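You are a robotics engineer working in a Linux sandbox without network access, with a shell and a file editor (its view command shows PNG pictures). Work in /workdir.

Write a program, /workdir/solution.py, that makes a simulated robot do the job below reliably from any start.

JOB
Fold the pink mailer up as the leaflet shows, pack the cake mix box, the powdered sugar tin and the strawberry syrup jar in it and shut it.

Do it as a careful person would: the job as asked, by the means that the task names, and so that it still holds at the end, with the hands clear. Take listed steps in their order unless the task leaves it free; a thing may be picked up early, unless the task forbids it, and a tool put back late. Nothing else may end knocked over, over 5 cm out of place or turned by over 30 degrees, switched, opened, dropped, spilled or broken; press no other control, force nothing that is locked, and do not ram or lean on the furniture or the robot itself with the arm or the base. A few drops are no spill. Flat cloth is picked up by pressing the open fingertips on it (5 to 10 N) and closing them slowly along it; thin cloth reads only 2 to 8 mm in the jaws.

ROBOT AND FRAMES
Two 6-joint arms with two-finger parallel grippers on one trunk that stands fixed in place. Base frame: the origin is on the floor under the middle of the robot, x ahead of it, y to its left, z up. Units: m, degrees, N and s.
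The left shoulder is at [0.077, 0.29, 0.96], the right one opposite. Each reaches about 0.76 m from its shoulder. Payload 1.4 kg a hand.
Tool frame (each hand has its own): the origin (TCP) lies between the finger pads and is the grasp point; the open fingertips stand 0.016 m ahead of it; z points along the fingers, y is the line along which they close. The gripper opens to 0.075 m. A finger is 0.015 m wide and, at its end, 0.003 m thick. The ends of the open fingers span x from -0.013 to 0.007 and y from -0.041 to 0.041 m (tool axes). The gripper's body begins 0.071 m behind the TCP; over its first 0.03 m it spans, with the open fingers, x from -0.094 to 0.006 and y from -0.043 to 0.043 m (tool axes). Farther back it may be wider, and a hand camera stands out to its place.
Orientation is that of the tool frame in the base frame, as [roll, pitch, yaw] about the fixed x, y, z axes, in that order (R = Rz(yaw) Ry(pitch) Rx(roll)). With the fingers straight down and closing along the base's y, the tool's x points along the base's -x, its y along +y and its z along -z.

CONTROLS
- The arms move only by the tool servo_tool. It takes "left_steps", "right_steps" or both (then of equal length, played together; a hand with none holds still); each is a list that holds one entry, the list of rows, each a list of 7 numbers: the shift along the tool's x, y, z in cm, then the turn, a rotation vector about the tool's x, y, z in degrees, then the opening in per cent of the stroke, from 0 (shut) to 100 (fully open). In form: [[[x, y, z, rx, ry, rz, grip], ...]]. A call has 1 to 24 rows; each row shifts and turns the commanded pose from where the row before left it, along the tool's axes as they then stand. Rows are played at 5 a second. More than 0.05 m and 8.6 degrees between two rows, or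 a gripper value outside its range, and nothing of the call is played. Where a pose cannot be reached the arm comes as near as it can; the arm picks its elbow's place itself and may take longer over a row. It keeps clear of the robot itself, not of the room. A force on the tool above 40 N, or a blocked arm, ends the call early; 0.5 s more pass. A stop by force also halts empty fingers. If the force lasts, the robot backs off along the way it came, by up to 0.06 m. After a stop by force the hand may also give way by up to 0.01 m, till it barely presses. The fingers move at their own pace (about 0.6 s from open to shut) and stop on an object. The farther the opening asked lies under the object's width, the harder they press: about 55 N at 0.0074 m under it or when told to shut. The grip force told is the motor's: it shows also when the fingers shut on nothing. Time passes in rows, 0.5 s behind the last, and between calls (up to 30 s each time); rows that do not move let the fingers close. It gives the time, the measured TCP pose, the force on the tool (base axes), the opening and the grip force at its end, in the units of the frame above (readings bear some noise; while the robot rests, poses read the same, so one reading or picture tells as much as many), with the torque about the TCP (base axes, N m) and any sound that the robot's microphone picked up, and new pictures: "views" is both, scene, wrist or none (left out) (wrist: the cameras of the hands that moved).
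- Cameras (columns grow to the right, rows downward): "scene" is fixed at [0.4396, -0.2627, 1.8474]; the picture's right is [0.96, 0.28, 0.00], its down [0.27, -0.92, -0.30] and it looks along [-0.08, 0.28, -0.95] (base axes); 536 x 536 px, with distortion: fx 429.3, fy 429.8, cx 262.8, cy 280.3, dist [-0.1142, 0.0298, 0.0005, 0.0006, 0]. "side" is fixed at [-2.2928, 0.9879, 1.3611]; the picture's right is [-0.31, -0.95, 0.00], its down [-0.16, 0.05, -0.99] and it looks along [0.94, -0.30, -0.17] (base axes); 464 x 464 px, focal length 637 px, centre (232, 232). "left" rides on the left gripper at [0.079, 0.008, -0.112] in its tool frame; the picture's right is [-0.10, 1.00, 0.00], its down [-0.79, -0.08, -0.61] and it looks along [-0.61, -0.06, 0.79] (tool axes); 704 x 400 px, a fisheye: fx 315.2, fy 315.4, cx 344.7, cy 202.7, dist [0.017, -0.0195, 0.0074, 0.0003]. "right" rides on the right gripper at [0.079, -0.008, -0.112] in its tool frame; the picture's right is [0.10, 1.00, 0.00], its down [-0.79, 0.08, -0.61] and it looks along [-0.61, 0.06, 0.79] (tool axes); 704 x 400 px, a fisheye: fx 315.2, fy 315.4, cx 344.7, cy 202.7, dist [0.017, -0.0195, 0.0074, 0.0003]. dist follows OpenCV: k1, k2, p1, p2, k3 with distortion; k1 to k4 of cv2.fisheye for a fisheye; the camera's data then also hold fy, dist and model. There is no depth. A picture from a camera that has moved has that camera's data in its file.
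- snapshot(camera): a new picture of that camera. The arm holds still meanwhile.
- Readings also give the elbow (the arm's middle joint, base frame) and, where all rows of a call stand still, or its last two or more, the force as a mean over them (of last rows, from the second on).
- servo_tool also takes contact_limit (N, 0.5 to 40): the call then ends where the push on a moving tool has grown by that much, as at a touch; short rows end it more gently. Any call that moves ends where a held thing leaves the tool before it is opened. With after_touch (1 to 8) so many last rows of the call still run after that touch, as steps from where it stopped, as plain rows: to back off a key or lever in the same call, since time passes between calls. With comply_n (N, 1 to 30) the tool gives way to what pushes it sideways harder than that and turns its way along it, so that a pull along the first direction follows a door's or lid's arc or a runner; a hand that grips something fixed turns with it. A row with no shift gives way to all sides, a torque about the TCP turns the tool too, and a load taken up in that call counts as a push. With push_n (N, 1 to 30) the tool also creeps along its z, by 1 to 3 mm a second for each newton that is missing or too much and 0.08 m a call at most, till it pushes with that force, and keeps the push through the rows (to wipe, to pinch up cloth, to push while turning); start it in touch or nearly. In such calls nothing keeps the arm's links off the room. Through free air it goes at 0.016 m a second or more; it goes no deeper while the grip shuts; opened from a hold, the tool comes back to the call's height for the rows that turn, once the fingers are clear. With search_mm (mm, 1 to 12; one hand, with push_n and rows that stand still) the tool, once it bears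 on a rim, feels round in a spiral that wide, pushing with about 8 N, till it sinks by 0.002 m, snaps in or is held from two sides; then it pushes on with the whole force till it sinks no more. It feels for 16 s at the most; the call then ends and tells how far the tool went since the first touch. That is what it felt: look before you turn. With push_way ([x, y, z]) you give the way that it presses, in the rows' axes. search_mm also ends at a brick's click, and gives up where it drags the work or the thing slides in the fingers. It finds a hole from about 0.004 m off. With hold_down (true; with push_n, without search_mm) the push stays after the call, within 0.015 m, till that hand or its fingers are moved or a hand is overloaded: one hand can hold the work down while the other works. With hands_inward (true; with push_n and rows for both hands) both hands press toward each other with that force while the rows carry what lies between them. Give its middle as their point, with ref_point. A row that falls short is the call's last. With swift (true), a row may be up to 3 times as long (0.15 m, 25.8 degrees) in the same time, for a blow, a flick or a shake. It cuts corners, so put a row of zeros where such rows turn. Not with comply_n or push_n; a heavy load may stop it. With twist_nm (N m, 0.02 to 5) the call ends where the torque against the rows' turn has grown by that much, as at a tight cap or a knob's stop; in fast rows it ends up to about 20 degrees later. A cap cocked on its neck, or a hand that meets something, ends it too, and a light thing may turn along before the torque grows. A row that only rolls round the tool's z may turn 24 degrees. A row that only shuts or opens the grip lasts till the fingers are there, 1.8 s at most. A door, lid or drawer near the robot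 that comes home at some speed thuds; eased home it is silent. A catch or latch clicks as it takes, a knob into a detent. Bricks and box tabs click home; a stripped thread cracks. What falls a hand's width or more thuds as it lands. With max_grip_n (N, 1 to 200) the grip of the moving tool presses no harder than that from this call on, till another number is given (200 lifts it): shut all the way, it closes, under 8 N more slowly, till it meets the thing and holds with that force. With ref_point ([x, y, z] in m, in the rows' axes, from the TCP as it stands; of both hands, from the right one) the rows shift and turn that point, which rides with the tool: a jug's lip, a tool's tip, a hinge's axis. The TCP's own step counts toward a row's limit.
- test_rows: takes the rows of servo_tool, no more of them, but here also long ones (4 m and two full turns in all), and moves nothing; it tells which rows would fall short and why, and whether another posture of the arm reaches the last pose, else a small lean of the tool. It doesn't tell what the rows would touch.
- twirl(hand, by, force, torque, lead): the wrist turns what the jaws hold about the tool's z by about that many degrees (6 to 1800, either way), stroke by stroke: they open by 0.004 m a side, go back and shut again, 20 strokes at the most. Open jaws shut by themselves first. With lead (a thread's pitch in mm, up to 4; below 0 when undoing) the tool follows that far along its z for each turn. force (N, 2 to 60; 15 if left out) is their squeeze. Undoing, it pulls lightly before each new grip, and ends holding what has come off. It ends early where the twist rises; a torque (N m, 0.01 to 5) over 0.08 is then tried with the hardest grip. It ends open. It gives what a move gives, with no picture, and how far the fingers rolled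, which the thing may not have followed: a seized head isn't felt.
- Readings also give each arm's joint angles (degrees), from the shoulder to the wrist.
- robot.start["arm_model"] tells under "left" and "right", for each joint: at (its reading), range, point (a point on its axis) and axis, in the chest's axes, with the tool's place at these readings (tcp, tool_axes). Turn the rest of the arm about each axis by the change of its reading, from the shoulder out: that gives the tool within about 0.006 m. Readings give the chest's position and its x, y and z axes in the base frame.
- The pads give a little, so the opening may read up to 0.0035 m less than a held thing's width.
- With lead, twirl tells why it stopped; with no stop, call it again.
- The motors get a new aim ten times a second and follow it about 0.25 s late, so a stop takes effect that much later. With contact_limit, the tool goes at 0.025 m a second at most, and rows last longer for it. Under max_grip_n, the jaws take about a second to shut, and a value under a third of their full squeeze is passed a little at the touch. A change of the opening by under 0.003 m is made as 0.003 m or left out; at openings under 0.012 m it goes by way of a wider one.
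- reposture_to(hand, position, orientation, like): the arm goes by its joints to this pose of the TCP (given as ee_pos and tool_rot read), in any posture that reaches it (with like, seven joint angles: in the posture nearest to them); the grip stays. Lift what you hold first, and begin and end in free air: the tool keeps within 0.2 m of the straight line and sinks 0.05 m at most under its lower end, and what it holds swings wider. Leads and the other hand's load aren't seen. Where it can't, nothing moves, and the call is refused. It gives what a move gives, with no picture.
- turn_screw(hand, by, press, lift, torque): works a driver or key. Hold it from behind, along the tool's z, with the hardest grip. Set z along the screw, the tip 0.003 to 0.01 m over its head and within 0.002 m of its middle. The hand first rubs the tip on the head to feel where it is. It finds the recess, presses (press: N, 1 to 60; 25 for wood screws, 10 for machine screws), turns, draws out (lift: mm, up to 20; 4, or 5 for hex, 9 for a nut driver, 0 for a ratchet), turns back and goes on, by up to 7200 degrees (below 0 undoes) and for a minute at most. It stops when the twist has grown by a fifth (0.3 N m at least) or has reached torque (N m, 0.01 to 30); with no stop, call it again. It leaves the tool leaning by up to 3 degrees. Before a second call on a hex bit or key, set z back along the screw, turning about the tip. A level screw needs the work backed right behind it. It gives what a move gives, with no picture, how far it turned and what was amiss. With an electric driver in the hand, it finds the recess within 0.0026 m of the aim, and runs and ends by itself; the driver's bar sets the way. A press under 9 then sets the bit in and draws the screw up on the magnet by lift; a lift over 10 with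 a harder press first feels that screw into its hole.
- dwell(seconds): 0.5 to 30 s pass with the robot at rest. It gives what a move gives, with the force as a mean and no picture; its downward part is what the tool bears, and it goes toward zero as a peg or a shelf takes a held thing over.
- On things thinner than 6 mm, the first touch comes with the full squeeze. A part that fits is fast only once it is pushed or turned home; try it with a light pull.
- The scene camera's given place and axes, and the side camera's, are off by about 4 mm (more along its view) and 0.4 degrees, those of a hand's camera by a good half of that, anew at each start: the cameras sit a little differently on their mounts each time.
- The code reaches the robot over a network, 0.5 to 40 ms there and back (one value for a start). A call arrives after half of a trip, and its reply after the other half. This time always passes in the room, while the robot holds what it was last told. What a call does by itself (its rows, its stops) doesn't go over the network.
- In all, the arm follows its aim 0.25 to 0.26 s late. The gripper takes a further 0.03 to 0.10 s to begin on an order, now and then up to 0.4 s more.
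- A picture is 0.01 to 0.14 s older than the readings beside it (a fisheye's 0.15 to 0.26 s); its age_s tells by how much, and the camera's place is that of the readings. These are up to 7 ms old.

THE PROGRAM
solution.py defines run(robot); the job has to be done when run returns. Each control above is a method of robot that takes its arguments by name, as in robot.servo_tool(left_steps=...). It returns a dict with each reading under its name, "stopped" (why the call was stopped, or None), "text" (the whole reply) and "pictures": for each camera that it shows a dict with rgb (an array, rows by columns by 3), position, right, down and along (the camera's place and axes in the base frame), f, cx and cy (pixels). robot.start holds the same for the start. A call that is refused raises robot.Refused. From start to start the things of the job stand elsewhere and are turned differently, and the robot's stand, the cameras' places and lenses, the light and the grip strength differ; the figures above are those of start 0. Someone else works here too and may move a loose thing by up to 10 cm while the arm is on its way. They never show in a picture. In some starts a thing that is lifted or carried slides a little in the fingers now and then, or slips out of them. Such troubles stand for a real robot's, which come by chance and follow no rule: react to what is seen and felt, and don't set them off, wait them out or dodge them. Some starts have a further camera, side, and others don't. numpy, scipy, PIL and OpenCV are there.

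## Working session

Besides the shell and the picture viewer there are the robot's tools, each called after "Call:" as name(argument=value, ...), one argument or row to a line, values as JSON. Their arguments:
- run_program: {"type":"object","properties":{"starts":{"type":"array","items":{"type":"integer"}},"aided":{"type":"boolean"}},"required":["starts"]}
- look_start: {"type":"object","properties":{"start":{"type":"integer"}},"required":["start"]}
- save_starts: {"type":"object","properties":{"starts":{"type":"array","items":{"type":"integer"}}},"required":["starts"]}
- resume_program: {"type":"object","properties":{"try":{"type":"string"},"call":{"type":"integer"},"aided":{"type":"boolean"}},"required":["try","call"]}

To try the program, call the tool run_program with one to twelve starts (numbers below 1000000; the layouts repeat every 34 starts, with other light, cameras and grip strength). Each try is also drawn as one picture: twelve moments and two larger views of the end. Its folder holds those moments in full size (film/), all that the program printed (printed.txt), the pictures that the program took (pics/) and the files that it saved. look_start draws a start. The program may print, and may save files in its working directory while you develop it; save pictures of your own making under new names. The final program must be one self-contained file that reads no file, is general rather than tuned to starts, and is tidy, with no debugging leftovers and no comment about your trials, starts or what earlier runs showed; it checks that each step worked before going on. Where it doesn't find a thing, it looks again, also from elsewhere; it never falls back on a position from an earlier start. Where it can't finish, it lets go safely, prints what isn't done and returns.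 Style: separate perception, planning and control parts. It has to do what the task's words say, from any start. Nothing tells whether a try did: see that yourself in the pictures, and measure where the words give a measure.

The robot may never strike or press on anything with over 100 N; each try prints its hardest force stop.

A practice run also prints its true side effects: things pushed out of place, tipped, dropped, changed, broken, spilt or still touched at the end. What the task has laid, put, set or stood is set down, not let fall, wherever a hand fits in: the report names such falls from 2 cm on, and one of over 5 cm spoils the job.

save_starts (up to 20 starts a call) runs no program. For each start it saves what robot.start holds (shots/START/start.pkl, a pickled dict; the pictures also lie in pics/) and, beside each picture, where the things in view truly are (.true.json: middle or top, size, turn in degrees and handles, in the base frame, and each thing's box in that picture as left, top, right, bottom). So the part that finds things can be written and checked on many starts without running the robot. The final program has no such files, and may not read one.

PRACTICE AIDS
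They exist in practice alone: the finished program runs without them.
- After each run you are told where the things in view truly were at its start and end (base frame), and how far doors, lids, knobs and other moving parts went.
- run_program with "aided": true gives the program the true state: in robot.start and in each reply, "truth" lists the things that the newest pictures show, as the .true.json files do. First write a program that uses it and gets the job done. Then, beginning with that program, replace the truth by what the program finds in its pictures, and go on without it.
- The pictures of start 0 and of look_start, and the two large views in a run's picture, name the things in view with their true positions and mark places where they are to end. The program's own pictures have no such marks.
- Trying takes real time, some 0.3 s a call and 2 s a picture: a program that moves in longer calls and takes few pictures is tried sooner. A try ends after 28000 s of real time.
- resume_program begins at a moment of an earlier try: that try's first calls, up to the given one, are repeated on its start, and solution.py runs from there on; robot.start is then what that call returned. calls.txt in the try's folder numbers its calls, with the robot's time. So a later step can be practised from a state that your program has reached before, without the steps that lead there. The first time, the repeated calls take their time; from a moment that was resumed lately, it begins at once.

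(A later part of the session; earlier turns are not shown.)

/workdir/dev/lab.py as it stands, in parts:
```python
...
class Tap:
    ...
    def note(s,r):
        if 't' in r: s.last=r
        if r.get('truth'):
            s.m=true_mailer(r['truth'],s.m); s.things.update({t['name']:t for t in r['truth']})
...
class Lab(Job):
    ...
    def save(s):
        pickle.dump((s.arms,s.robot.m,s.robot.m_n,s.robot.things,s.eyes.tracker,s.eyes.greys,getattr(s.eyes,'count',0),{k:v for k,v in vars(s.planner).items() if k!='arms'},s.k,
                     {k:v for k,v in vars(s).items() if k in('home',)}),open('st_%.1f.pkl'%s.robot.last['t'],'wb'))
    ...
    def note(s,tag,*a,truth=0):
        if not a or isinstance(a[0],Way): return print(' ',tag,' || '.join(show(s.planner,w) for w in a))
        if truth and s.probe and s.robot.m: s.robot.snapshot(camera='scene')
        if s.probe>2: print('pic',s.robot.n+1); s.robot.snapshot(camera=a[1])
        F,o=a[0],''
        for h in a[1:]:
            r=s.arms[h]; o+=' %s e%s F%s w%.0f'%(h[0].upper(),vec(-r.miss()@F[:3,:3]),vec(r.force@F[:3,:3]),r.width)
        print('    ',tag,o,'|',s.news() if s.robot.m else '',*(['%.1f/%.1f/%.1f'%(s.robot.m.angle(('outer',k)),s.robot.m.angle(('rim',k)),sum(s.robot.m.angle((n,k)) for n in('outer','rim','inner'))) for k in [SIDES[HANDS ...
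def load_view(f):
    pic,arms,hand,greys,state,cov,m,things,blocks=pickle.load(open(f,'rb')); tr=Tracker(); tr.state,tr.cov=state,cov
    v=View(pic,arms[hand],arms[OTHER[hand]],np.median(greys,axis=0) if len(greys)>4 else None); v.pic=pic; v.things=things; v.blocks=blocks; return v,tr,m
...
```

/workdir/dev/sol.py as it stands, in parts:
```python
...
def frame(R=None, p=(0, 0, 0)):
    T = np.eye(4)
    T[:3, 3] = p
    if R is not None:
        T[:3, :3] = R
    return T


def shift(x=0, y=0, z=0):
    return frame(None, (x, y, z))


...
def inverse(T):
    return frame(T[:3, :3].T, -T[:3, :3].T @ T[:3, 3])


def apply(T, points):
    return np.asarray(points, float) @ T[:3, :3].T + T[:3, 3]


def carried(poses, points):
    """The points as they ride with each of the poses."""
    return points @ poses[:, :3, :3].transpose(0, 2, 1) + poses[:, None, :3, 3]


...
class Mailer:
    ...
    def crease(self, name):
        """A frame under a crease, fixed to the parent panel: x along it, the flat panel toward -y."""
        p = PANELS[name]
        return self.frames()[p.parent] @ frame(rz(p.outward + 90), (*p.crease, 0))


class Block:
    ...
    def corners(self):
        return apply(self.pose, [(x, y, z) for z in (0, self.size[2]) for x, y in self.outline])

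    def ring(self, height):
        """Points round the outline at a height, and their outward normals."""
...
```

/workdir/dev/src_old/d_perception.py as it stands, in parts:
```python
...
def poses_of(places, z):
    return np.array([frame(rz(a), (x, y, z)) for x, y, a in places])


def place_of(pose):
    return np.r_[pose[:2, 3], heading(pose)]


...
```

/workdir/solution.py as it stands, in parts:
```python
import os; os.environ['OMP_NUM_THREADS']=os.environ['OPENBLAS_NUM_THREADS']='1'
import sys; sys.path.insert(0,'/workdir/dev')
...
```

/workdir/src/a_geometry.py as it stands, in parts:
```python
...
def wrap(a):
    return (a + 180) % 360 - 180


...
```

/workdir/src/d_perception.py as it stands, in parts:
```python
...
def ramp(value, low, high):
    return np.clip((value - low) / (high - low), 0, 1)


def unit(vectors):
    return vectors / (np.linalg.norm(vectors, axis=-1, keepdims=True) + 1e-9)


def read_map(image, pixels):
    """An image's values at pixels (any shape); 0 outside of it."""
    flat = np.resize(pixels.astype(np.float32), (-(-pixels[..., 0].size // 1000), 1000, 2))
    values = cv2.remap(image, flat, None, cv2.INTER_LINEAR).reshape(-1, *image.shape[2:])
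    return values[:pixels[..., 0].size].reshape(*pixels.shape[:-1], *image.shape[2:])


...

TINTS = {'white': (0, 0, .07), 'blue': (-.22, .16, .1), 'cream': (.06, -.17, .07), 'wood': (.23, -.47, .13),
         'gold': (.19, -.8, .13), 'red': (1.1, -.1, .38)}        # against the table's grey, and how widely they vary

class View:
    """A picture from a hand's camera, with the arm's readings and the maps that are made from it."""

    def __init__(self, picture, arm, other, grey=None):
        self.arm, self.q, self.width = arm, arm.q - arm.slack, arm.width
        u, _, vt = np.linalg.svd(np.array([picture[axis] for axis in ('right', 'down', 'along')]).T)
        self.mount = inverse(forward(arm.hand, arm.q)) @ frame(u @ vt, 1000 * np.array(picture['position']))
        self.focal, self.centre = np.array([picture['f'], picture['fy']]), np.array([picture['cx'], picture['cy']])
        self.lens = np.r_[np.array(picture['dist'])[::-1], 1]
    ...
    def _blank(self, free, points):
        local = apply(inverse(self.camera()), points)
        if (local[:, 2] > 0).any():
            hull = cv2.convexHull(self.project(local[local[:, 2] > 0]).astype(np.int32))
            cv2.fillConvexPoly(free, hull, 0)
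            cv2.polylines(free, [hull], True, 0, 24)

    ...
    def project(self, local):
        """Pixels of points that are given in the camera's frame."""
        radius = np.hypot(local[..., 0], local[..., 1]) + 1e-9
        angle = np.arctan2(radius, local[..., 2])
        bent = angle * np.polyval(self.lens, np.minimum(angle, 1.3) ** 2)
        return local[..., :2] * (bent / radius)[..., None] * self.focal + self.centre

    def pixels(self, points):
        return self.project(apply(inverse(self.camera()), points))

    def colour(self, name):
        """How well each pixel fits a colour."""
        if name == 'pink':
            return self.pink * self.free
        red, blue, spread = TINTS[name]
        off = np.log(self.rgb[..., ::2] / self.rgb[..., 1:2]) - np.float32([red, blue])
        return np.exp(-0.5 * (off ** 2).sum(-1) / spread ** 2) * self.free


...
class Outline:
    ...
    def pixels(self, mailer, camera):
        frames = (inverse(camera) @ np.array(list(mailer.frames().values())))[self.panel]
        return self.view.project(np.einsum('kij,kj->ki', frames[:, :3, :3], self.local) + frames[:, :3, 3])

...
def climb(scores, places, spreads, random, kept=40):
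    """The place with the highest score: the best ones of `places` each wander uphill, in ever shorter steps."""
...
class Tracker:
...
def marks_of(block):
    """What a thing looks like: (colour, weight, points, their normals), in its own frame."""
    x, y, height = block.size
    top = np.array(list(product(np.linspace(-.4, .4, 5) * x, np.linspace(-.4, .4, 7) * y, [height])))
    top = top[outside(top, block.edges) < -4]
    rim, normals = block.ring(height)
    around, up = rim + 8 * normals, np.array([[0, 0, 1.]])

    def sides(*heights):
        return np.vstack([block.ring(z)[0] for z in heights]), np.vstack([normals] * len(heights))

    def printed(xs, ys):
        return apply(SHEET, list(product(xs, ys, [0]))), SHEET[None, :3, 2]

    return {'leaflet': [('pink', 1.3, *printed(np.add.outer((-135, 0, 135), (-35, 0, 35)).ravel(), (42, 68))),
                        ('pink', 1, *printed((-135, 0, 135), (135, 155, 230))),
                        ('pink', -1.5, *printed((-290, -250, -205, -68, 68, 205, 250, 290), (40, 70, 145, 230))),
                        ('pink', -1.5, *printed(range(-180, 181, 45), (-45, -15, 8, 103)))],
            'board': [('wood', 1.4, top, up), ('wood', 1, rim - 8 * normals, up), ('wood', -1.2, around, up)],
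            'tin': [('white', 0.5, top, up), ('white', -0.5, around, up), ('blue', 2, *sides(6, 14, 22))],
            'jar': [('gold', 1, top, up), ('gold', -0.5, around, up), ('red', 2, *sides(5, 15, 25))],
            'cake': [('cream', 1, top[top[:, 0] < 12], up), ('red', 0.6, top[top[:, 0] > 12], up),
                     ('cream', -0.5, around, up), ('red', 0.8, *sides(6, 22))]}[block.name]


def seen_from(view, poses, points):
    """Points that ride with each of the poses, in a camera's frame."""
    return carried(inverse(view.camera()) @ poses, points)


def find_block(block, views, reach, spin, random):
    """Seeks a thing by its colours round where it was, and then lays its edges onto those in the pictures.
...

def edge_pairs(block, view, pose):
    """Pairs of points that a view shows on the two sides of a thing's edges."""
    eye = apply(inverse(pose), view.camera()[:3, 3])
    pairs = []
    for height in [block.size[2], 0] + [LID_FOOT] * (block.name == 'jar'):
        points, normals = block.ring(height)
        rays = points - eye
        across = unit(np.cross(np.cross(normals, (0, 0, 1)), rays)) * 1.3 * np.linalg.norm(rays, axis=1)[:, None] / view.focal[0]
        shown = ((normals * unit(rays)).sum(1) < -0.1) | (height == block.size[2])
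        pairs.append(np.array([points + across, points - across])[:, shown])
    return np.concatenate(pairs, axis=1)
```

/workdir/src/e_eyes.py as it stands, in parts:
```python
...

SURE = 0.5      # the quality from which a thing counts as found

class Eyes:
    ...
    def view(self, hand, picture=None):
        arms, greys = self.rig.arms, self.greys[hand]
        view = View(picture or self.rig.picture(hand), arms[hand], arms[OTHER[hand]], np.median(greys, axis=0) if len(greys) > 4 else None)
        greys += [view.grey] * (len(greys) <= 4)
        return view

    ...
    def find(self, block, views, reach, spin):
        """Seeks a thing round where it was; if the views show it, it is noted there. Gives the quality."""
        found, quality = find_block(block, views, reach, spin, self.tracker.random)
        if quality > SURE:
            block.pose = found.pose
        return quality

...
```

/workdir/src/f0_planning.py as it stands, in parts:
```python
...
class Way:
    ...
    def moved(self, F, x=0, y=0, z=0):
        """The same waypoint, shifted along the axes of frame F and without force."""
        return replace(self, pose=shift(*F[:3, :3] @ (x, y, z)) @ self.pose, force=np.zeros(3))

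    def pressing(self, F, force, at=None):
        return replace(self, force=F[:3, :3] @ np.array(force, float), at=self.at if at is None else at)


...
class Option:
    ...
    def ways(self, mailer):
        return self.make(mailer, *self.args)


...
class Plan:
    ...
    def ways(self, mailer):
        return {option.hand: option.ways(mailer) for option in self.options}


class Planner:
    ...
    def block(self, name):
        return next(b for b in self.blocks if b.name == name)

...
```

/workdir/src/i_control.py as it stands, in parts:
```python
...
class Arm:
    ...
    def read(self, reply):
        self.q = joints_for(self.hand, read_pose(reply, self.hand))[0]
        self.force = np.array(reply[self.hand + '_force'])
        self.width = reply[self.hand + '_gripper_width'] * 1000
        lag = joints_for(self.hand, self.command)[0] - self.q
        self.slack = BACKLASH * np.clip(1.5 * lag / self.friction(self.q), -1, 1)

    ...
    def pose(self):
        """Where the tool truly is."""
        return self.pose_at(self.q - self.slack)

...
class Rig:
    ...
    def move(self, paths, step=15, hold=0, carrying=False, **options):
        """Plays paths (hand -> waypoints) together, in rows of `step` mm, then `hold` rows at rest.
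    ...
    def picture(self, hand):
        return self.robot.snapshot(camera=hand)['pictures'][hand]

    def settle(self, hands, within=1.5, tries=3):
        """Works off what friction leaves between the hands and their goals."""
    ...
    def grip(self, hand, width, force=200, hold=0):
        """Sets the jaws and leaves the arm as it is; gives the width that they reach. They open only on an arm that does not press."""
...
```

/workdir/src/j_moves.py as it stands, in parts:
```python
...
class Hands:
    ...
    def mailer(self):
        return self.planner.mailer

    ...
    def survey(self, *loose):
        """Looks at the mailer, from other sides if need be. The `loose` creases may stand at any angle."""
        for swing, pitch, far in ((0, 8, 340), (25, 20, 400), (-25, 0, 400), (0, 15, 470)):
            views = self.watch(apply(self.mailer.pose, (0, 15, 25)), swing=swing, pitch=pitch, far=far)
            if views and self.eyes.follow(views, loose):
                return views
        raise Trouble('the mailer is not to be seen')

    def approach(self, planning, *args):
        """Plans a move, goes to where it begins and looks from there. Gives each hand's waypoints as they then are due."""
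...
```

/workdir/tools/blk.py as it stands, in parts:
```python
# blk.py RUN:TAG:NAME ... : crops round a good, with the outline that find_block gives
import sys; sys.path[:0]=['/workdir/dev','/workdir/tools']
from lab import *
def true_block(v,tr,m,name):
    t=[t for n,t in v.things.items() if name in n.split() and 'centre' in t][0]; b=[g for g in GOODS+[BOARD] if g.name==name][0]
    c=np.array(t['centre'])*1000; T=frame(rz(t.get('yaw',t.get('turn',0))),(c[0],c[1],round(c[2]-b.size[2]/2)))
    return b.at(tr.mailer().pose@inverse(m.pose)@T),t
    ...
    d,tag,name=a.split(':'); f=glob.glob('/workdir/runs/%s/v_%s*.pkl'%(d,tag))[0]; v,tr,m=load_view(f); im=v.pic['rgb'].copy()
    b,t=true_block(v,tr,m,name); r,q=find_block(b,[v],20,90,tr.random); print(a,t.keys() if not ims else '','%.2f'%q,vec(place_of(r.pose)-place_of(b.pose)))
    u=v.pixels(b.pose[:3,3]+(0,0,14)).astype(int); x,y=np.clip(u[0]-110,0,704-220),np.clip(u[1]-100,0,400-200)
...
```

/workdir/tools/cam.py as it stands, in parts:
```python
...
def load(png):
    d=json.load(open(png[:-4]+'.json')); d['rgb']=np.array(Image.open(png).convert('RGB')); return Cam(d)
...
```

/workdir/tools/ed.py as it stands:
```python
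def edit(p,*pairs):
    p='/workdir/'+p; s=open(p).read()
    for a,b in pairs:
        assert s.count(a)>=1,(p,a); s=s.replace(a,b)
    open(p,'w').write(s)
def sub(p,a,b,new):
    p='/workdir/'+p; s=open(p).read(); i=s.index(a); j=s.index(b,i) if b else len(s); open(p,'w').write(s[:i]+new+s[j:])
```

View /workdir/v/m.png

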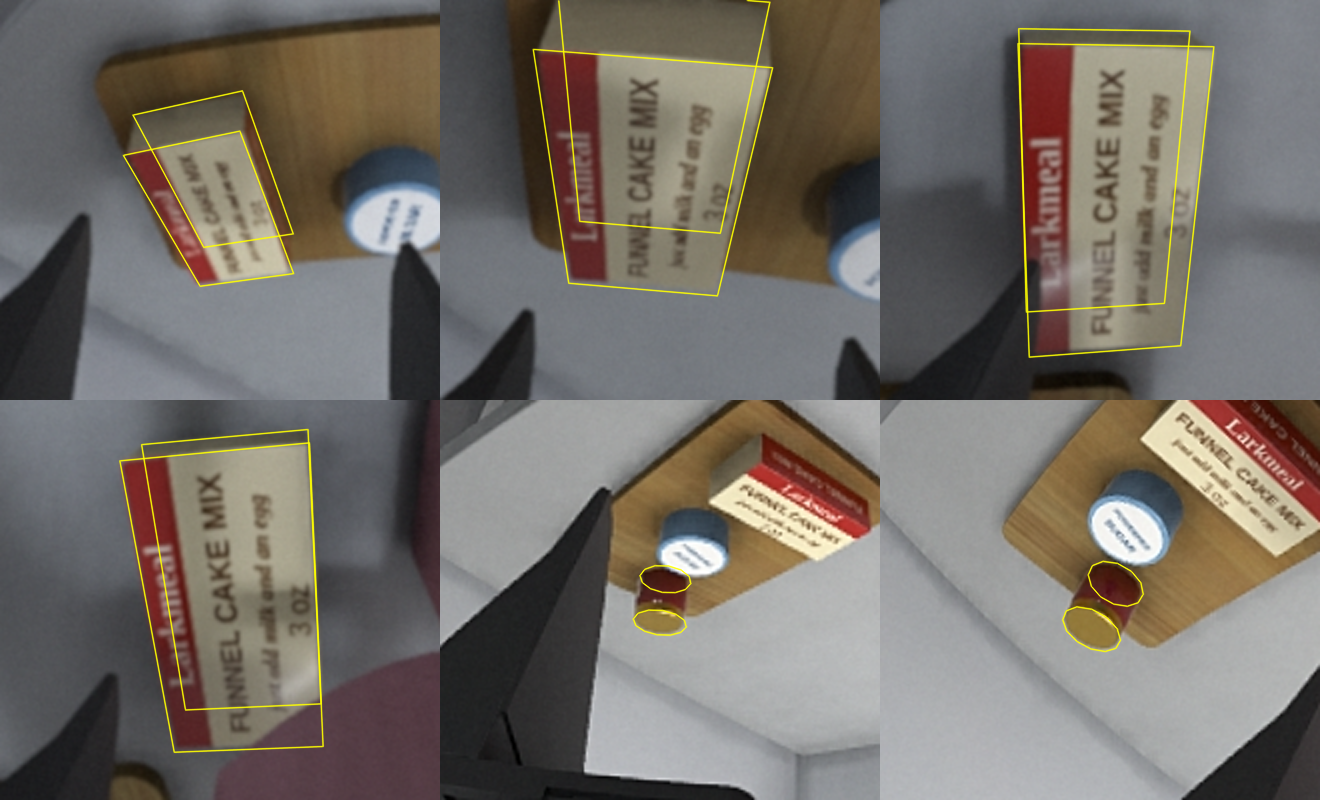

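```bash
cd /workdir; cat > /tmp/e1.py <<'E'
from ed import *
s=open('/workdir/src/d_perception.py').read()
i=s.index('def seen_from'); j=s.index('def edge_pairs')
new='''def find_block(block, view, reach, spin, random):
    """Seeks a thing by its colours round where it was, and then lays its edges onto those in the picture.
    Gives the thing, and how well the view shows it there (about 1 if in full)."""
    z, marks, camera = block.pose[2, 3], marks_of(block), inverse(view.camera())
    maps = {name: cv2.blur(view.colour(name), (3, 3)) for name in {m[0] for m in marks}}

    def likeness(places):
        poses, score = camera @ poses_of(places, z), 0
        for name, weight, points, normals in marks:
            local = carried(poses, points)
            facing = ((carried(poses, points + normals) - local) * unit(local)).sum(-1) < -0.15
            score = score + weight * (read_map(maps[name], view.project(local)) * facing).mean(1) / 1.5
        return score

    scale = np.array([1, 1, 0 if block.round else 1])
    count = int(np.clip(300 + 60 * reach ** 2 / block.size[0] ** 2 * (1 if block.round else 1 + spin / 30), 0, 6000))
    places = place_of(block.pose) + random.uniform(-1, 1, (count, 3)) * (reach, reach, spin) * scale
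    places[::2, 2] += 180 * (block.name == 'cake')
    place = climb(likeness, places, np.outer((.3, .12, .05), (block.size[0], block.size[0], 60) * scale), random, 16)
    quality = likeness([place])[0]
    if block.name != 'leaflet' and quality > 0.2:
        image, (one, other) = np.log(view.rgb + 0.08), edge_pairs(block, view, poses_of([place], z)[0])

        def sharpness(places):
            a, b = (view.project(carried(camera @ poses_of(places, z), points)) for points in (one, other))
            step = np.linalg.norm(read_map(image, a) - read_map(image, b), axis=-1)
            return (step / (step + 0.5) * read_map(view.free, a) * read_map(view.free, b)).mean(1) + 0.3 * likeness(places)

        place = climb(sharpness, place + random.normal(0, 2.5, (150, 3)) * scale, np.outer((1, .5, .25), scale), random, 4)
    return block.at(poses_of([place], z)[0]), quality


'''
s=s[:i]+new+s[j:]
open('/workdir/src/d_perception.py','w').write(s)
edit('/workdir/src/d_perception.py',
("""    def sides(*heights):
        return np.vstack([block.ring(z)[0] for z in heights]), np.vstack([normals] * len(heights))
""","""    def sides(*heights, axes=(0, 1)):
        chosen = np.abs(normals[:, axes]).any(1)
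        return np.vstack([block.ring(z)[0][chosen] for z in heights]), np.vstack([normals[chosen]] * len(heights))
"""),
("""('cream', -0.5, around, up), ('red', 0.8, *sides(6, 22))]}""","""('cream', -0.5, around, up), ('cream', -0.4, top[top[:, 0] > 12], up), ('red', 0.5, *sides(6, 22, axes=[0]))]}"""))
edit('/workdir/src/e_eyes.py',
("""        found, quality = find_block(block, views, reach, spin, self.tracker.random)
""","""        found, quality = max((find_block(block, view, reach, spin, self.tracker.random) for view in views), key=lambda f: f[1])
"""))
E
PYTHONPATH=tools python3 /tmp/e1.py; grep -n seen_from src/*; sed -i 's/find_block(b,\[v\]/find_block(b,v/; s/seen_from(v,r.pose\[None\],\(p[+n]*\))/carried(inverse(v.camera())@r.pose[None],\1)/g' tools/blk.py
cat > tools/evalblk.py <<'E'
import sys; sys.path[:0]=['/workdir/dev','/workdir/tools']
import os; os.environ['OMP_NUM_THREADS']=os.environ['OPENBLAS_NUM_THREADS']='1'
from blk import *
import warnings; warnings.simplefilter('ignore')
fs=sorted(f for r in sys.argv[1:] for f in glob.glob('/workdir/runs/%s*/v_*.pkl'%r)); R=np.random.default_rng(0); out=[]
for f in fs:
    if int(f[-8:-5])<5: continue
    try: v,tr,m=load_view(f)
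    except Exception as e: continue
    for name in ('cake','tin','jar'):
        try: b,t=true_block(v,tr,m,name)
        except Exception: continue
        if name=='cake': b.pose=b.pose@frame(rz(90))
        c=apply(inverse(v.camera()),b.pose[:3,3]); u=v.pixels(b.corners())
        if c[2]<50 or read_map(v.free,u).mean()<.9 or b.pose[2,3]<748: continue
        r,q=find_block(b,v,22,15,R); b2=b.at(shift(*R.uniform(-90,90,2))@b.pose@frame(rz(R.uniform(0,360)))); r2,q2=find_block(b2,v,130,180,R)
        v2=copy(v); v2.free=v.free.copy(); v2._blank(v2.free,r.corners()); r3,q3=find_block(b2,v2,130,180,R)
        col={}
        for k,(nm,w,p,n) in enumerate(marks_of(r)):
          if w>0:
            C=inverse(v.camera())@r.pose[None]; loc=carried(C,p)[0]; fc=((carried(C,p+n)[0]-loc)*unit(loc)).sum(-1)<-.3; cc=read_map(v.rgb,v.project(loc))[fc]
            if len(cc): col[nm+str(k)]=np.median(np.log(cc[:,::2]/cc[:,1:2]),0)
        out.append((f[14:-4].replace('/v_',':'),name,np.linalg.norm(c),q,q2,np.linalg.norm((r2.pose-r.pose)[:2,3]),q3,np.linalg.norm((r.pose-b.pose)[:2,3]),col))
pickle.dump(out,open('/tmp/blk.pkl','wb')); np.set_printoptions(precision=2)
for name in ('cake','tin','jar'):
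    o=[x for x in out if x[1]==name]; A=np.array([x[2:8] for x in o])
    print(name,len(o),'q',np.percentile(A[:,1],[0,5,25,50,100]),'false',np.percentile(A[:,4],[50,90,100]),'lost',[(x[0],int(x[2]),round(float(x[3]),2),round(float(x[4]),2)) for x in o if x[5]>4][:8],(A[:,3]>4).sum())
    for k in sorted({k for x in o for k in x[-1]}):
        for run in sorted({x[0].split(':')[0] for x in o}):
            c=[x[-1][k] for x in o if k in x[-1] and x[0].startswith(run+':') and x[3]>.4]
            if c: print(' %s %s'%(k,run[-7:]) if 0 else '',('%s '%k if run==min({x[0].split(':')[0] for x in o}) else '')+'(%.2f %.2f)'%tuple(np.nanmedian(c,0)),end='')
        print()
E
time python3 tools/evalblk.py 079 077 076 070
```

```text
cake 119 q [0.03 0.53 0.71 0.75 0.93] false [0.13 0.31 0.41] lost [('077_start0:007l', 680, 0.72, 0.72), ('077_start24:034l', 779, 0.48, 0.53), ('077_start24:036r', 626, 0.73, 0.75), ('077_start24:040r', 660, 0.53, 0.74), ('077_start24:042l', 693, 0.6, 0.59), ('077_start24:044r', 644, 0.53, 0.73), ('077_start24:048r', 639, 0.7, 0.74), ('079_start0:007l', 679, 0.72, 0.72)] 24
 cream0 (0.08 -0.19) (0.09 -0.18) (0.09 -0.19) (0.09 -0.16) (0.09 -0.18) (0.09 -0.19) (0.09 -0.18) (0.10 -0.18) (0.09 -0.18) (0.09 -0.15) (0.09 -0.18) (0.09 -0.19)
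 red1 (0.96 -0.09) (0.89 -0.11) (1.05 -0.11) (0.59 -0.16) (0.71 -0.14) (0.93 -0.12) (0.89 -0.10) (0.66 -0.08) (0.91 -0.11) (0.64 -0.16) (0.77 -0.09) (0.93 -0.09)
 red3 (1.20 -0.34) (0.26 -0.26) (0.97 -0.27) (0.38 -0.14) (0.47 -0.28) (0.51 -0.26) (0.30 -0.23) (0.98 -0.57) (0.95 -0.28) (0.40 -0.12) (0.23 -0.25) (0.77 -0.25)
tin 237 q [0.   0.26 0.41 0.51 0.72] false [0.19 0.22 0.36] lost [('077_start23:007l', 760, 0.45, 0.45), ('077_start24:040r', 581, 0.13, 0.29), ('079_start15:029l', 721, 0.12, 0.22), ('079_start15:037l', 723, 0.3, 0.28), ('079_start15:041l', 721, 0.44, 0.43), ('079_start24:026r', 521, 0.12, 0.36), ('079_start24:030r', 522, 0.12, 0.32), ('079_start24:034r', 524, 0.12, 0.2)] 13
 blue2 (-0.16 0.11) (-0.13 0.09) (-0.12 0.07) (-0.13 0.09) (-0.18 0.13) (-0.16 0.13) (-0.17 0.12) (-0.19 0.14) (-0.17 0.12) (-0.09 0.07) (-0.18 0.13) (-0.15 0.13)
 white0 (-0.00 -0.00) (-0.01 0.00) (-0.00 0.00) (0.00 -0.02) (-0.01 -0.01) (-0.01 0.01) (-0.01 -0.00) (-0.00 0.01) (-0.00 0.01) (0.00 -0.02) (-0.01 -0.00) (-0.01 0.00)
jar 226 q [0.1  0.29 0.32 0.4  0.75] false [0.15 0.28 0.41] lost [('070_start16:029l', 543, 0.43, 0.41), ('077_start23:007l', 827, 0.32, 0.37), ('077_start23:014r', 603, 0.2, 0.37), ('077_start24:022r', 468, 0.29, 0.29), ('077_start24:026r', 452, 0.31, 0.31), ('077_start24:033r', 472, 0.32, 0.3), ('077_start24:034l', 646, 0.11, 0.24), ('077_start24:042l', 566, 0.26, 0.23)] 47
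 gold0 (0.20 -0.63) (0.20 -0.75) (0.20 -0.76) (0.19 -0.63) (0.19 -0.70) (0.20 -0.72) (0.20 -0.68) (0.19 -0.70) (0.21 -0.79) (0.19 -0.64) (0.19 -0.67) (0.20 -0.71) (0.18 -0.59)
 red2 (0.60 -0.39) (0.29 -0.18) (0.24 -0.13) (0.62 -0.20) (0.20 -0.13) (0.27 -0.24) (0.59 -0.24) (0.25 -0.16) (0.21 -0.12) (0.67 -0.22) (0.20 -0.14) (0.25 -0.23) (0.55 -0.28)Traceback (most recent call last):
  File "/tmp/e1.py", line 39, in <module>
    edit('/workdir/src/d_perception.py',
    ~~~~^^^^^^^^^^^^^^^^^^^^^^^^^^^^^^^^
    ("""    def sides(*heights):
    ^^^^^^^^^^^^^^^^^^^^^^^^^^^^
    ...<4 lines>...
    """),
    ^^^^^
    ("""('cream', -0.5, around, up), ('red', 0.8, *sides(6, 22))]}""","""('cream', -0.5, around, up), ('cream', -0.4, top[top[:, 0] > 12], up), ('red', 0.5, *sides(6, 22, axes=[0]))]}"""))
    ^^^^^^^^^^^^^^^^^^^^^^^^^^^^^^^^^^^^^^^^^^^^^^^^^^^^^^^^^^^^^^^^^^^^^^^^^^^^^^^^^^^^^^^^^^^^^^^^^^^^^^^^^^^^^^^^^^^^^^^^^^^^^^^^^^^^^^^^^^^^^^^^^^^^^^^^^^^^^^^^^^^^^^^^^^^^^^^^^^^^^^^^
  File "/workdir/tools/ed.py", line 2, in edit
    p='/workdir/'+p; s=open(p).read()
                       ~~~~^^^
FileNotFoundError: [Errno 2] No such file or directory: '/workdir//workdir/src/d_perception.py'

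real	2m17.017s
user	2m15.521s
sys	0m1.022s
```

```bash
cd /workdir; cat > /tmp/c.py <<'E'
import sys; sys.path[:0]=['/workdir/dev','/workdir/tools']
from blk import *
out=pickle.load(open('/tmp/blk.pkl','rb')); ims=[]
for name in ('jar','tin'):
  runs=sorted({x[0].split(':')[0] for x in out})
  for run in runs:
    o=sorted([x for x in out if x[1]==name and x[0].startswith(run+':')],key=lambda x:x[2])
    if not o or (run[:3]=='077' and run!='077_start23'): continue
    x=o[0]; v,tr,m=load_view('/workdir/runs/%s/v_%s.pkl'%tuple(x[0].split(':'))); b,t=true_block(v,tr,m,name); r,q=find_block(b,v,22,15,tr.random)
    u=v.pixels(r.pose[:3,3]+(0,0,18)); k=x[2]/100
    im=cv2.warpAffine(v.pic['rgb'],np.array([[k*.8,0,110-k*.8*u[0]],[0,k*.8,110-k*.8*u[1]]]),(220,220),flags=cv2.INTER_CUBIC); cv2.putText(im,'%s %.2f %d'%(run[9:],q,x[2]),(3,14),0,.5,(255,255,0)); ims.append(im)
ims+=[0*ims[0]]*(-len(ims)%6)
Image.fromarray(np.vstack([np.hstack(ims[k:k+6]) for k in range(0,len(ims),6)])).save('/workdir/v/m.png')
E
python3 /tmp/c.py
```

```text
(no output)
```

View /workdir/v/m.png

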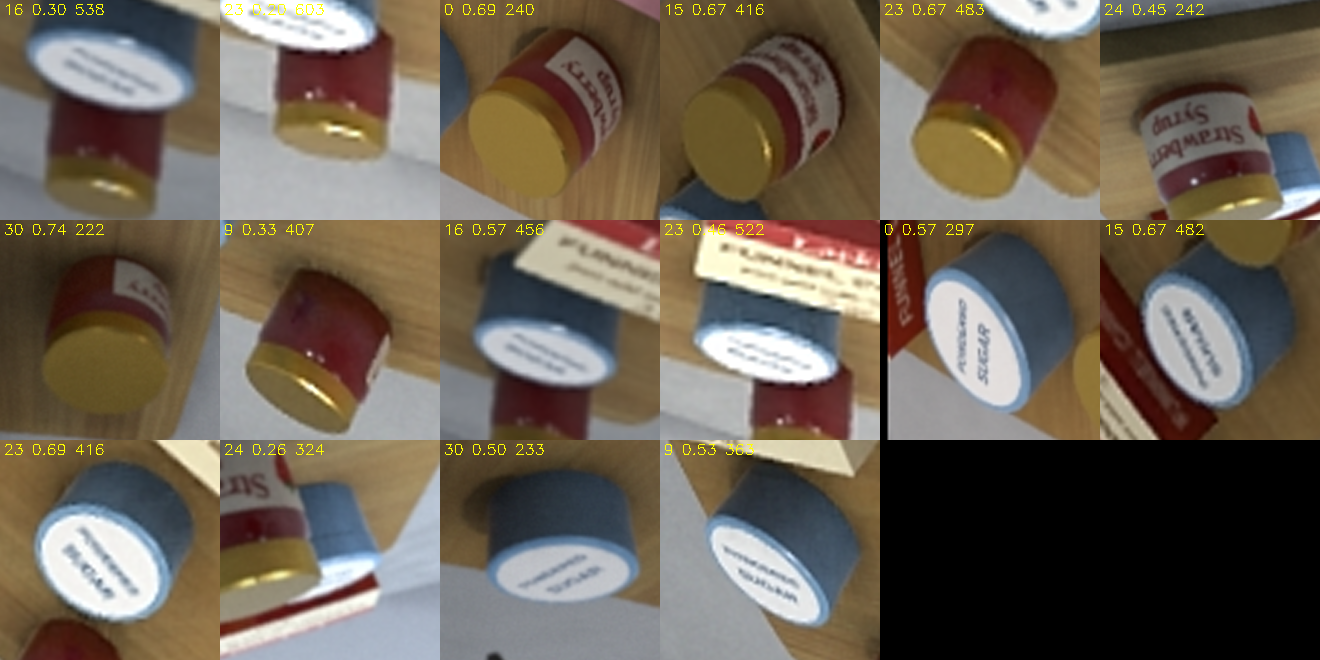

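```bash
cd /workdir; cat > /tmp/c2.py <<'E'
import sys; sys.path[:0]=['/workdir/dev','/workdir/tools']
from blk import *
import warnings; warnings.simplefilter('ignore')
out=pickle.load(open('/tmp/blk.pkl','rb')); D={}
for x in out:
    if x[2]>560 or x[3]<.3 or x[5]>4: continue
    v,tr,m=load_view('/workdir/runs/%s/v_%s.pkl'%tuple(x[0].split(':'))); name=x[1]; b,t=true_block(v,tr,m,name)
    if name=='cake': b.pose=b.pose@frame(rz(90))
    r,q=find_block(b,v,22,15,tr.random); C=inverse(v.camera())@r.pose[None]; up=np.array([[0,0,1.]]); h=r.size[2]; top=marks_of(r)[0][2]
    parts={'jar':{'top':(top,up),'lid':r.ring(38),'band':r.ring(28),'low':r.ring(12)},'tin':{'top':(top,up),'side':r.ring(14),'rim':(r.ring(h)[0]*(.95,.95,1),up)},'cake':{'top':(top,up),'red':(marks_of(r)[1][2],up)}}[name]
    parts['wood']=(r.ring(0)[0]+10*r.ring(0)[1],r.ring(0)[1])
    for k,(p,n) in parts.items():
        loc=carried(C,p)[0]; fc=((carried(C,p+n)[0]-loc)*unit(loc)).sum(-1)<-.3; u=v.project(loc); c=read_map(v.rgb,u)[fc&(read_map(v.free,u)>.99)]
        D.setdefault(k if k=='wood' else name+' '+k,[]).append(np.log(c[:,::2]/c[:,1:2]))
im=np.full((900,1300,3),255,np.uint8); cols=[(200,160,0),(120,90,0),(220,0,0),(255,130,130),(0,0,0),(0,0,255),(0,200,255),(0,170,0),(200,0,200),(130,130,130)]
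for (k,c),col in zip(sorted(D.items(),key=lambda kv:['jar top','jar lid','jar band','jar low','tin top','tin side','tin rim','cake top','cake red','wood'].index(kv[0])),cols):
    c=np.vstack(c); hue=np.degrees(np.arctan2(-c[:,1],c[:,0])); s=np.hypot(*c.T); hue=(hue+60)%360-60
    print(k,len(c),'hue',np.percentile(hue,[10,25,50,75,90]).round(),'sat',np.percentile(s,[10,25,50,75,90]).round(2).tolist())
E
python3 /tmp/c2.py
```

```text
jar top 2472 hue [72. 73. 74. 75. 76.] sat [0.58, 0.64, 0.71, 0.78, 0.81]
jar lid 1477 hue [ 8. 19. 41. 64. 70.] sat [0.44, 0.57, 0.73, 0.88, 1.04]
jar band 1475 hue [ 4.  9. 26. 35. 43.] sat [0.18, 0.21, 0.32, 0.74, 0.84]
jar low 1464 hue [28. 34. 40. 49. 56.] sat [0.17, 0.23, 0.3, 0.5, 0.89]
tin top 3045 hue [ 58.  75. 107. 202. 221.] sat [0.01, 0.01, 0.02, 0.04, 0.06]
tin side 1839 hue [ 72.  74. 215. 218. 221.] sat [0.08, 0.17, 0.24, 0.27, 0.6]
tin rim 4744 hue [ -0.  58. 211. 218. 220.] sat [0.02, 0.06, 0.13, 0.18, 0.25]
cake top 1208 hue [54. 62. 67. 71. 73.] sat [0.18, 0.2, 0.21, 0.23, 0.25]
cake red 308 hue [ 3.  4.  6. 10. 11.] sat [0.49, 0.56, 0.79, 1.01, 1.13]
wood 3766 hue [60. 63. 64. 66. 70.] sat [0.44, 0.48, 0.52, 0.59, 0.68]
```

```bash
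cd /workdir; cat > /tmp/e2.py <<'E'
from ed import *
sub('src/d_perception.py',"TINTS = {","class View:",'''# Against the table's grey: the hue, how widely it varies, and the range of the saturation.
COLOURS = {'white': (0, 1e3, -1, .06), 'blue': (218, 16, .13, .5), 'cream': (66, 16, .15, .28), 'wood': (64, 5.5, .4, .7),
           'gold': (74.5, 4, .55, 1.1), 'red': (7, 13, .48, 3)}


''')
sub('src/d_perception.py',"        red, blue, spread = TINTS[name]","\n\n# ----",'''        hue, spread, least, most = COLOURS[name]
        red, blue = np.log(self.rgb[..., ::2] / self.rgb[..., 1:2]).transpose(2, 0, 1)
        off, saturation = wrap(np.degrees(np.arctan2(-blue, red)) - hue), np.hypot(red, blue)
        return (np.exp(-0.5 * (off / spread) ** 2) * ramp(saturation, least - 0.4 * abs(least), least) *
                ramp(saturation, 1.2 * most + 0.04, most) * self.free)
''')
edit('src/d_perception.py',
("""    def sides(*heights):
        return np.vstack([block.ring(z)[0] for z in heights]), np.vstack([normals] * len(heights))
""","""    def sides(*heights, axes=(0, 1)):
        chosen = np.abs(normals[:, axes]).any(1)
        return np.vstack([block.ring(z)[0][chosen] for z in heights]), np.vstack([normals[chosen]] * len(heights))
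"""),
("""('cream', -0.5, around, up), ('red', 0.8, *sides(6, 22))]}""","""('cream', -0.5, around, up), ('cream', -0.3, top[top[:, 0] > 14], up), ('red', 0.5, *sides(6, 22, axes=[0]))]}"""),
("""[('gold', 1, top, up), ('gold', -0.5, around, up), ('red', 2, *sides(5, 15, 25))]""","""[('gold', 1, top, up), ('gold', -0.8, around, up), ('red', 0.7, *sides(29)), ('gold', -1, *sides(5, 20))]"""),
("""[('white', 0.5, top, up), ('white', -0.5, around, up), ('blue', 2, *sides(6, 14, 22))]""","""[('white', 0.5, top, up), ('blue', 0.4, rim - 1.5 * normals, up), ('white', -0.2, around, up), ('blue', 2, *sides(6, 14, 22))]"""),
("""        poses, score = camera @ poses_of(places, z), 0
""","""        poses, score, full = camera @ poses_of(places, z), 0, 0
"""),
("""            facing = ((carried(poses, points + normals) - local) * unit(local)).sum(-1) < -0.15
            score = score + weight * (read_map(maps[name], view.project(local)) * facing).mean(1) / 1.5
        return score
""","""            facing = ramp(((carried(poses, points + normals) - local) * unit(local)).sum(-1), -0.1, -0.35)
            score = score + weight * (read_map(maps[name], view.project(local)) * facing).mean(1)
            full = full + max(weight, 0) * facing.mean(1)
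        return score / np.maximum(full, 0.8)
"""))
edit('src/e_eyes.py',
("""        found, quality = find_block(block, views, reach, spin, self.tracker.random)
""","""        found, quality = max((find_block(block, view, reach, spin, self.tracker.random) for view in views), key=lambda f: f[1])
"""))
E
PYTHONPATH=tools python3 /tmp/e2.py; grep -n "def wrap" -A3 src/a_geometry.py; python3 - <<'E'
s=open('/workdir/tools/evalblk.py').read()
s=s.replace("if c[2]<50 or","if c[2]<50 or np.linalg.norm(c)>620 or c[2]<0 or (v.camera()[2,3]-760)/np.linalg.norm(c)<.42 or")
i=s.index("    for k in sorted({k for x in o"); s=s[:i]+"    print('  low',[(x[0],int(x[2]),round(float(x[3]),2)) for x in sorted(o,key=lambda x:x[3])[:5]],'hi false',[(x[0],round(float(x[6]),2)) for x in sorted(o,key=lambda x:-x[6])[:3]])\n"
open('/workdir/tools/evalblk.py','w').write(s)
E
time python3 tools/evalblk.py 079 077 076 070 075 074
```

```text
36:def wrap(a):
37-    return (a + 180) % 360 - 180
38-
39-
cake 53 q [0.63 0.67 0.79 0.81 0.91] false [0.14 0.24 0.34] lost [('079_start15:030r', 581, 0.63, 0.62)] 1
  low [('079_start15:030r', 581, 0.63), ('077_start24:006r', 609, 0.66), ('079_start24:006r', 609, 0.66), ('079_start24:125r', 581, 0.67), ('079_start24:123r', 587, 0.68)] hi false [('070_start16:029l', 0.34), ('070_start16:007l', 0.3), ('070_start16:016r', 0.27)]
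tin 113 q [0.21 0.46 0.61 0.65 0.78] false [0.24 0.26 0.71] lost [('079_start24:131r', 550, 0.21, 0.71)] 1
  low [('079_start24:131r', 550, 0.21), ('079_start24:012r', 495, 0.41), ('077_start24:012r', 493, 0.42), ('079_start24:079r', 489, 0.42), ('077_start24:010r', 556, 0.46)] hi false [('079_start24:131r', 0.71), ('077_start24:056r', 0.32), ('074_start22:082r', 0.31)]
jar 168 q [0.6  0.66 0.72 0.83 0.92] false [0.12 0.23 0.26] lost [('077_start24:030r', 476, 0.68, 0.67), ('077_start24:058r', 464, 0.68, 0.67), ('077_start24:065r', 466, 0.67, 0.67), ('079_start24:026r', 442, 0.6, 0.7), ('079_start24:042r', 452, 0.69, 0.69), ('079_start24:052r', 458, 0.67, 0.68), ('079_start24:060r', 451, 0.71, 0.72), ('079_start24:130r', 261, 0.73, 0.73)] 10
  low [('079_start24:026r', 442, 0.6), ('079_start30:075l', 485, 0.62), ('077_start24:048r', 481, 0.65), ('077_start24:044r', 487, 0.65), ('077_start24:055r', 457, 0.66)] hi false [('079_start24:130r', 0.26), ('079_start24:117r', 0.24), ('079_start24:026r', 0.24)]
real	1m16.150s
user	1m15.638s
sys	0m0.455s
```

```bash
cd /workdir; sed -i 's/^SURE = 0.5 /SURE = 0.42/' src/e_eyes.py; cat > dev/x1.py <<'E'
from lab import *
class X(Lab):
    def play(s):
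        try:
            for p in [(22,7,0,7),(22,7,5,12),(22,12,5,12),(18,12,0,12),(26,7,6,15)]:
                print(p); s.pl('front',*p); s.survey('front')
        except Exception: print(traceback.format_exc()[-900:])
    def pl(self,name,press,first,P,squeeze):
        (hand, ways), = self.approach(pinch_lift_plan, name).items()
        arm, down, E = self.arms[hand], ways[1], self.mailer.crease(name)
        self.move({hand: [down.moved(E, z=9)]}); self.rig.settle([hand]); inner = np.sign(down.at[1])
        def tell(tag):
            self.note(tag,E,hand,truth=1); print('        tips',*[np.round(apply(inverse(E)@arm.pose(),tip(k*inner*arm.width/2))[1:],1) for k in (1,-1)],self.rig.reply[hand+'_grip_force'])
        self.move({hand: [down, down.pressing(E, (0, 0, -0.6 * press), tip(8 * inner)), down.pressing(E, (0, P, -press), tip(inner * down.width / 3))]}, step=6)
        tell('down'); held = self.rig.grip(hand, 0, first); tell('shut')
        if squeeze!=first: held = self.rig.grip(hand, 0, squeeze); tell('more')
        pivot = E @ shift(*apply(inverse(E) @ arm.pose(), tip(inner * held / 2))[:2], CARD)
        def rolled(angle, force, P=P):
            return Way(pivot @ frame(rx(-angle)) @ inverse(pivot) @ down.pose).pressing(E, (0, P, -force), tip(inner * (held / 2 + 8)))
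        self.move({hand: [rolled(a, press) for a in (5,13)]}, step=14,hold=1); tell('13')
        self.move({hand: [rolled(0, press,0),rolled(0,0,0)]}, step=20); self.rig.grip(hand, 75); self.move({hand: [ways[0]]}, step=20)
E
cat > solution.py <<'E'
import os; os.environ['OMP_NUM_THREADS']=os.environ['OPENBLAS_NUM_THREADS']='1'
import sys; sys.path.insert(0,'/workdir/dev')
from x1 import *
def run(robot): X(robot,'079_start9',130).play()
E
```

```text
(no output)
```

Call:
resume_program(
  try="079_start9",
  call=130,
  aided=true,
)

```text
start 9: the program ran to its end; ended at 282 s after 150 calls; force stops 0; side effects: none; picture: runs/080_start9/film.png
truly, at the start (base frame, m): pink mailer middle [0.295, 0.187, 0.741], turned -71.0 degrees; cake mix box middle [0.608, -0.085, 0.766], turned 146.0 degrees; pink mailer inside top [0.299, 0.188, 0.743], turned -71.0 degrees; powdered sugar tin middle [0.674, -0.022, 0.766], turned 131.0 degrees; strawberry syrup jar middle [0.7, 0.062, 0.773], turned 143.0 degrees; pink mailer back wall middle [0.392, 0.22, 0.741], turned to -0.0 degrees (shut 90.0, open 0.0); pink mailer left outer wall middle [0.248, 0.324, 0.741], turned to 0.0 degrees (shut 90.0, open 0.0); pink mailer left back ear middle [0.347, 0.347, 0.741], turned to 0.0 degrees (shut 90.0, open 0.0); pink mailer front wall middle [0.198, 0.153, 0.741], turned to 0.0 degrees (shut 90.0, open 0.0); pink mailer left wall top middle [0.235, 0.361, 0.741], turned to 0.0 degrees (shut 90.0, open 0.0); pink mailer lid middle [0.488, 0.253, 0.741], turned to 0.0 degrees (shut 90.0, open 0.0); pink mailer left front ear middle [0.155, 0.281, 0.741], turned to -0.0 degrees (shut 90.0, open 0.0); pink mailer right back ear middle [0.435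, 0.092, 0.741], turned to 0.0 degrees (shut 90.0, open 0.0); pink mailer right outer wall middle [0.342, 0.05, 0.741], turned to 0.0 degrees (shut 90.0, open 0.0); pink mailer left lid wing middle [0.448, 0.371, 0.741], turned to 0.0 degrees (shut 90.0, open 0.0); pink mailer left inner wall middle [0.222, 0.399, 0.741], turned to 0.0 degrees (shut 90.0, open 0.0)
truly, at the end (base frame, m): pink mailer middle [0.317, 0.11, 0.742], turned -61.0 degrees; cake mix box middle [0.608, -0.085, 0.766], turned 146.0 degrees; pink mailer inside top [0.321, 0.112, 0.743], turned -61.0 degrees; powdered sugar tin middle [0.674, -0.022, 0.766], turned 131.0 degrees; strawberry syrup jar middle [0.7, 0.062, 0.773], turned 143.0 degrees; pink mailer right front ear middle [0.293, -0.057, 0.742], turned to 0.0 degrees (shut 90.0, open 0.0); pink mailer front wall middle [0.227, 0.061, 0.742], turned to -0.0 degrees (shut 90.0, open 0.0); pink mailer right outer wall middle [0.387, -0.017, 0.742], turned to -0.0 degrees (shut 90.0, open 0.0); pink mailer right wall top middle [0.406, -0.052, 0.742], turned to 0.1 degrees (shut 90.0, open 0.0); pink mailer left outer wall middle [0.248, 0.237, 0.742], turned to -0.0 degrees (shut 90.0, open 0.0); pink mailer left front ear middle [0.163, 0.18, 0.742], turned to 0.1 degrees (shut 90.0, open 0.0); pink mailer left wall top middle [0.229, 0.272, 0.742], turned to 0.0 degrees (shut 90.0, open 0.0); pink mailer left inner wall middle [0.211, 0.306, 0.752], turned to 16.2 degrees (shut 90.0, open 0.0); pink mailer right inner wall middle [0.424, -0.085, 0.753], turned to 18.9 degrees (shut 90.0, open 0.0); pink mailer left back ear middle [0.342, 0.277, 0.742], turned to 0.0 degrees (shut 90.0, open 0.0); pink mailer right back ear middle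 [0.471, 0.04, 0.742], turned to 0.0 degrees (shut 90.0, open 0.0)
truly, parts that move: pink mailer back wall turns from 90 (shut) to 0 (open) degrees: -0 at the start, -0 to -0 on the way, -0 at the end; pink mailer left outer wall turns from 90 (shut) to 0 (open) degrees: 0 at the start, 0 to 0.1 on the way, -0 at the end; pink mailer left back ear turns from 90 (shut) to 0 (open) degrees: 0 at the start, 0 to 0 on the way, 0 at the end; pink mailer front wall turns from 90 (shut) to 0 (open) degrees: 0 at the start, 0 to 11.3 on the way, -0 at the end; pink mailer left wall top turns from 90 (shut) to 0 (open) degrees: 0 at the start, -1.3 to 2.9 on the way, 0 at the end; pink mailer lid turns from 90 (shut) to 0 (open) degrees: 0 at the start, 0 to 0 on the way, 0 at the end; pink mailer left front ear turns from 90 (shut) to 0 (open) degrees: -0 at the start, -0 to 0.1 on the way, 0.1 at the end; pink mailer right back ear turns from 90 (shut) to 0 (open) degrees: 0 at the start, 0 to 0 on the way, 0 at the end
```

```bash
cd /workdir; tools/log | cut -c1-130
```

```text
resume 143.8 /st_143.8.pkl step 3
(22, 7, 0, 7)
  pinch_liftL 0.97 (30,-72,4) cam-180 lean(8,-2)
   033  d(-6,2,0) | M(330,121,-61) r.in=19 l.in=16
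     down  L e(3,-1,-3) F(3,2,23) w75 | 
        tips [-6.4  0.3] [-81.1  -1.5] 0.0
     shut  L e(4,-2,-4) F(1,2,24) w64 | 
        tips [-12.2   0. ] [-76.6  -1.5] 4.2
     13  L e(5,9,-5) F(0,3,19) w32 | M(325,117,-61)
        tips [-16.7   0.7] [-48.1   6.5] 0.1
   034  c(-12,-10,-1) | M(317,112,-62)
(22, 7, 5, 12)
  pinch_liftL 0.93 (60,-72,4) cam-180 lean(8,-2)
     down  L e(4,1,-4) F(1,-4,22) w75 | 
        tips [-4.  -0.2] [-79.   -1.9] 0.1
     shut  L e(4,2,-4) F(-1,-3,22) w70 | 
        tips [-5.8 -0.3] [-75.6  -1.9] 6.2
     more  L e(5,2,-4) F(1,-4,23) w66 | 
        tips [-7.2 -0.5] [-73.5  -2.3] 7.7
     13  L e(4,3,-3) F(-2,-5,21) w66 | fr=11
        tips [-6.5  0.7] [-71.5  12.1] 15.3
   037  | M(322,114,-61) fr=0
(22, 12, 5, 12)
  pinch_liftL 0.93 (60,-72,4) cam-180 lean(8,-2)
     down  L e(4,1,-3) F(0,-4,23) w74 | 
        tips [-4.6  0.3] [-79.  -1.] 0.1
     shut  L e(5,2,-3) F(1,-5,23) w64 | 
        tips [-8.3  0.1] [-72.2  -1.2] 8.2
     13  L e(5,3,-2) F(-1,-6,21) w64 | fr=11
        tips [-7.7  1.8] [-70.6  13.3] 8.2
   040  d(-13,-1,-1) ba-3 | M(328,117,-61) fr=0
(18, 12, 0, 12)
  pinch_liftL 0.97 (30,-71,4) cam-180 lean(8,-2)
   042  d(-10,3,0) ba-3 | 
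     down  L e(4,0,-1) F(0,3,19) w74 | 
        tips [-5.6  2.6] [-79.3   0.7] 0.0
     shut  L e(5,-7,-2) F(1,0,22) w53 | 
        tips [-23.1   1.6] [-75.7   0.5] 8.0
     13  L e(5,-1,-1) F(-1,0,17) w38 | M(324,115,-61)
        tips [-24.2   2.6] [-61.5  10.3] 0.2
   043  c(-14,-12,-1) ba-3 | M(315,109,-61)
(26, 7, 6, 15)
  pinch_liftL 0.93 (60,-72,4) cam-180 lean(8,-2)
   045  ba-3 | 
     down  L e(4,2,-3) F(-1,-4,27) w74 | 
        tips [-3.5  0.3] [-77.9  -0.7] 0.0
     shut  L e(4,2,-3) F(0,-5,28) w73 | 
        tips [-4.2  0.3] [-77.   -0.7] 5.8
     more  L e(4,3,-3) F(-1,-6,26) w65 | 
        tips [-7.1  0.3] [-72.2  -0.7] 10.7
     13  L e(4,3,-2) F(-2,-8,24) w65 | fr=11
        tips [-6.6  2.1] [-70.3  13.9] 10.2
   046  ba-3 | fr=-0
```

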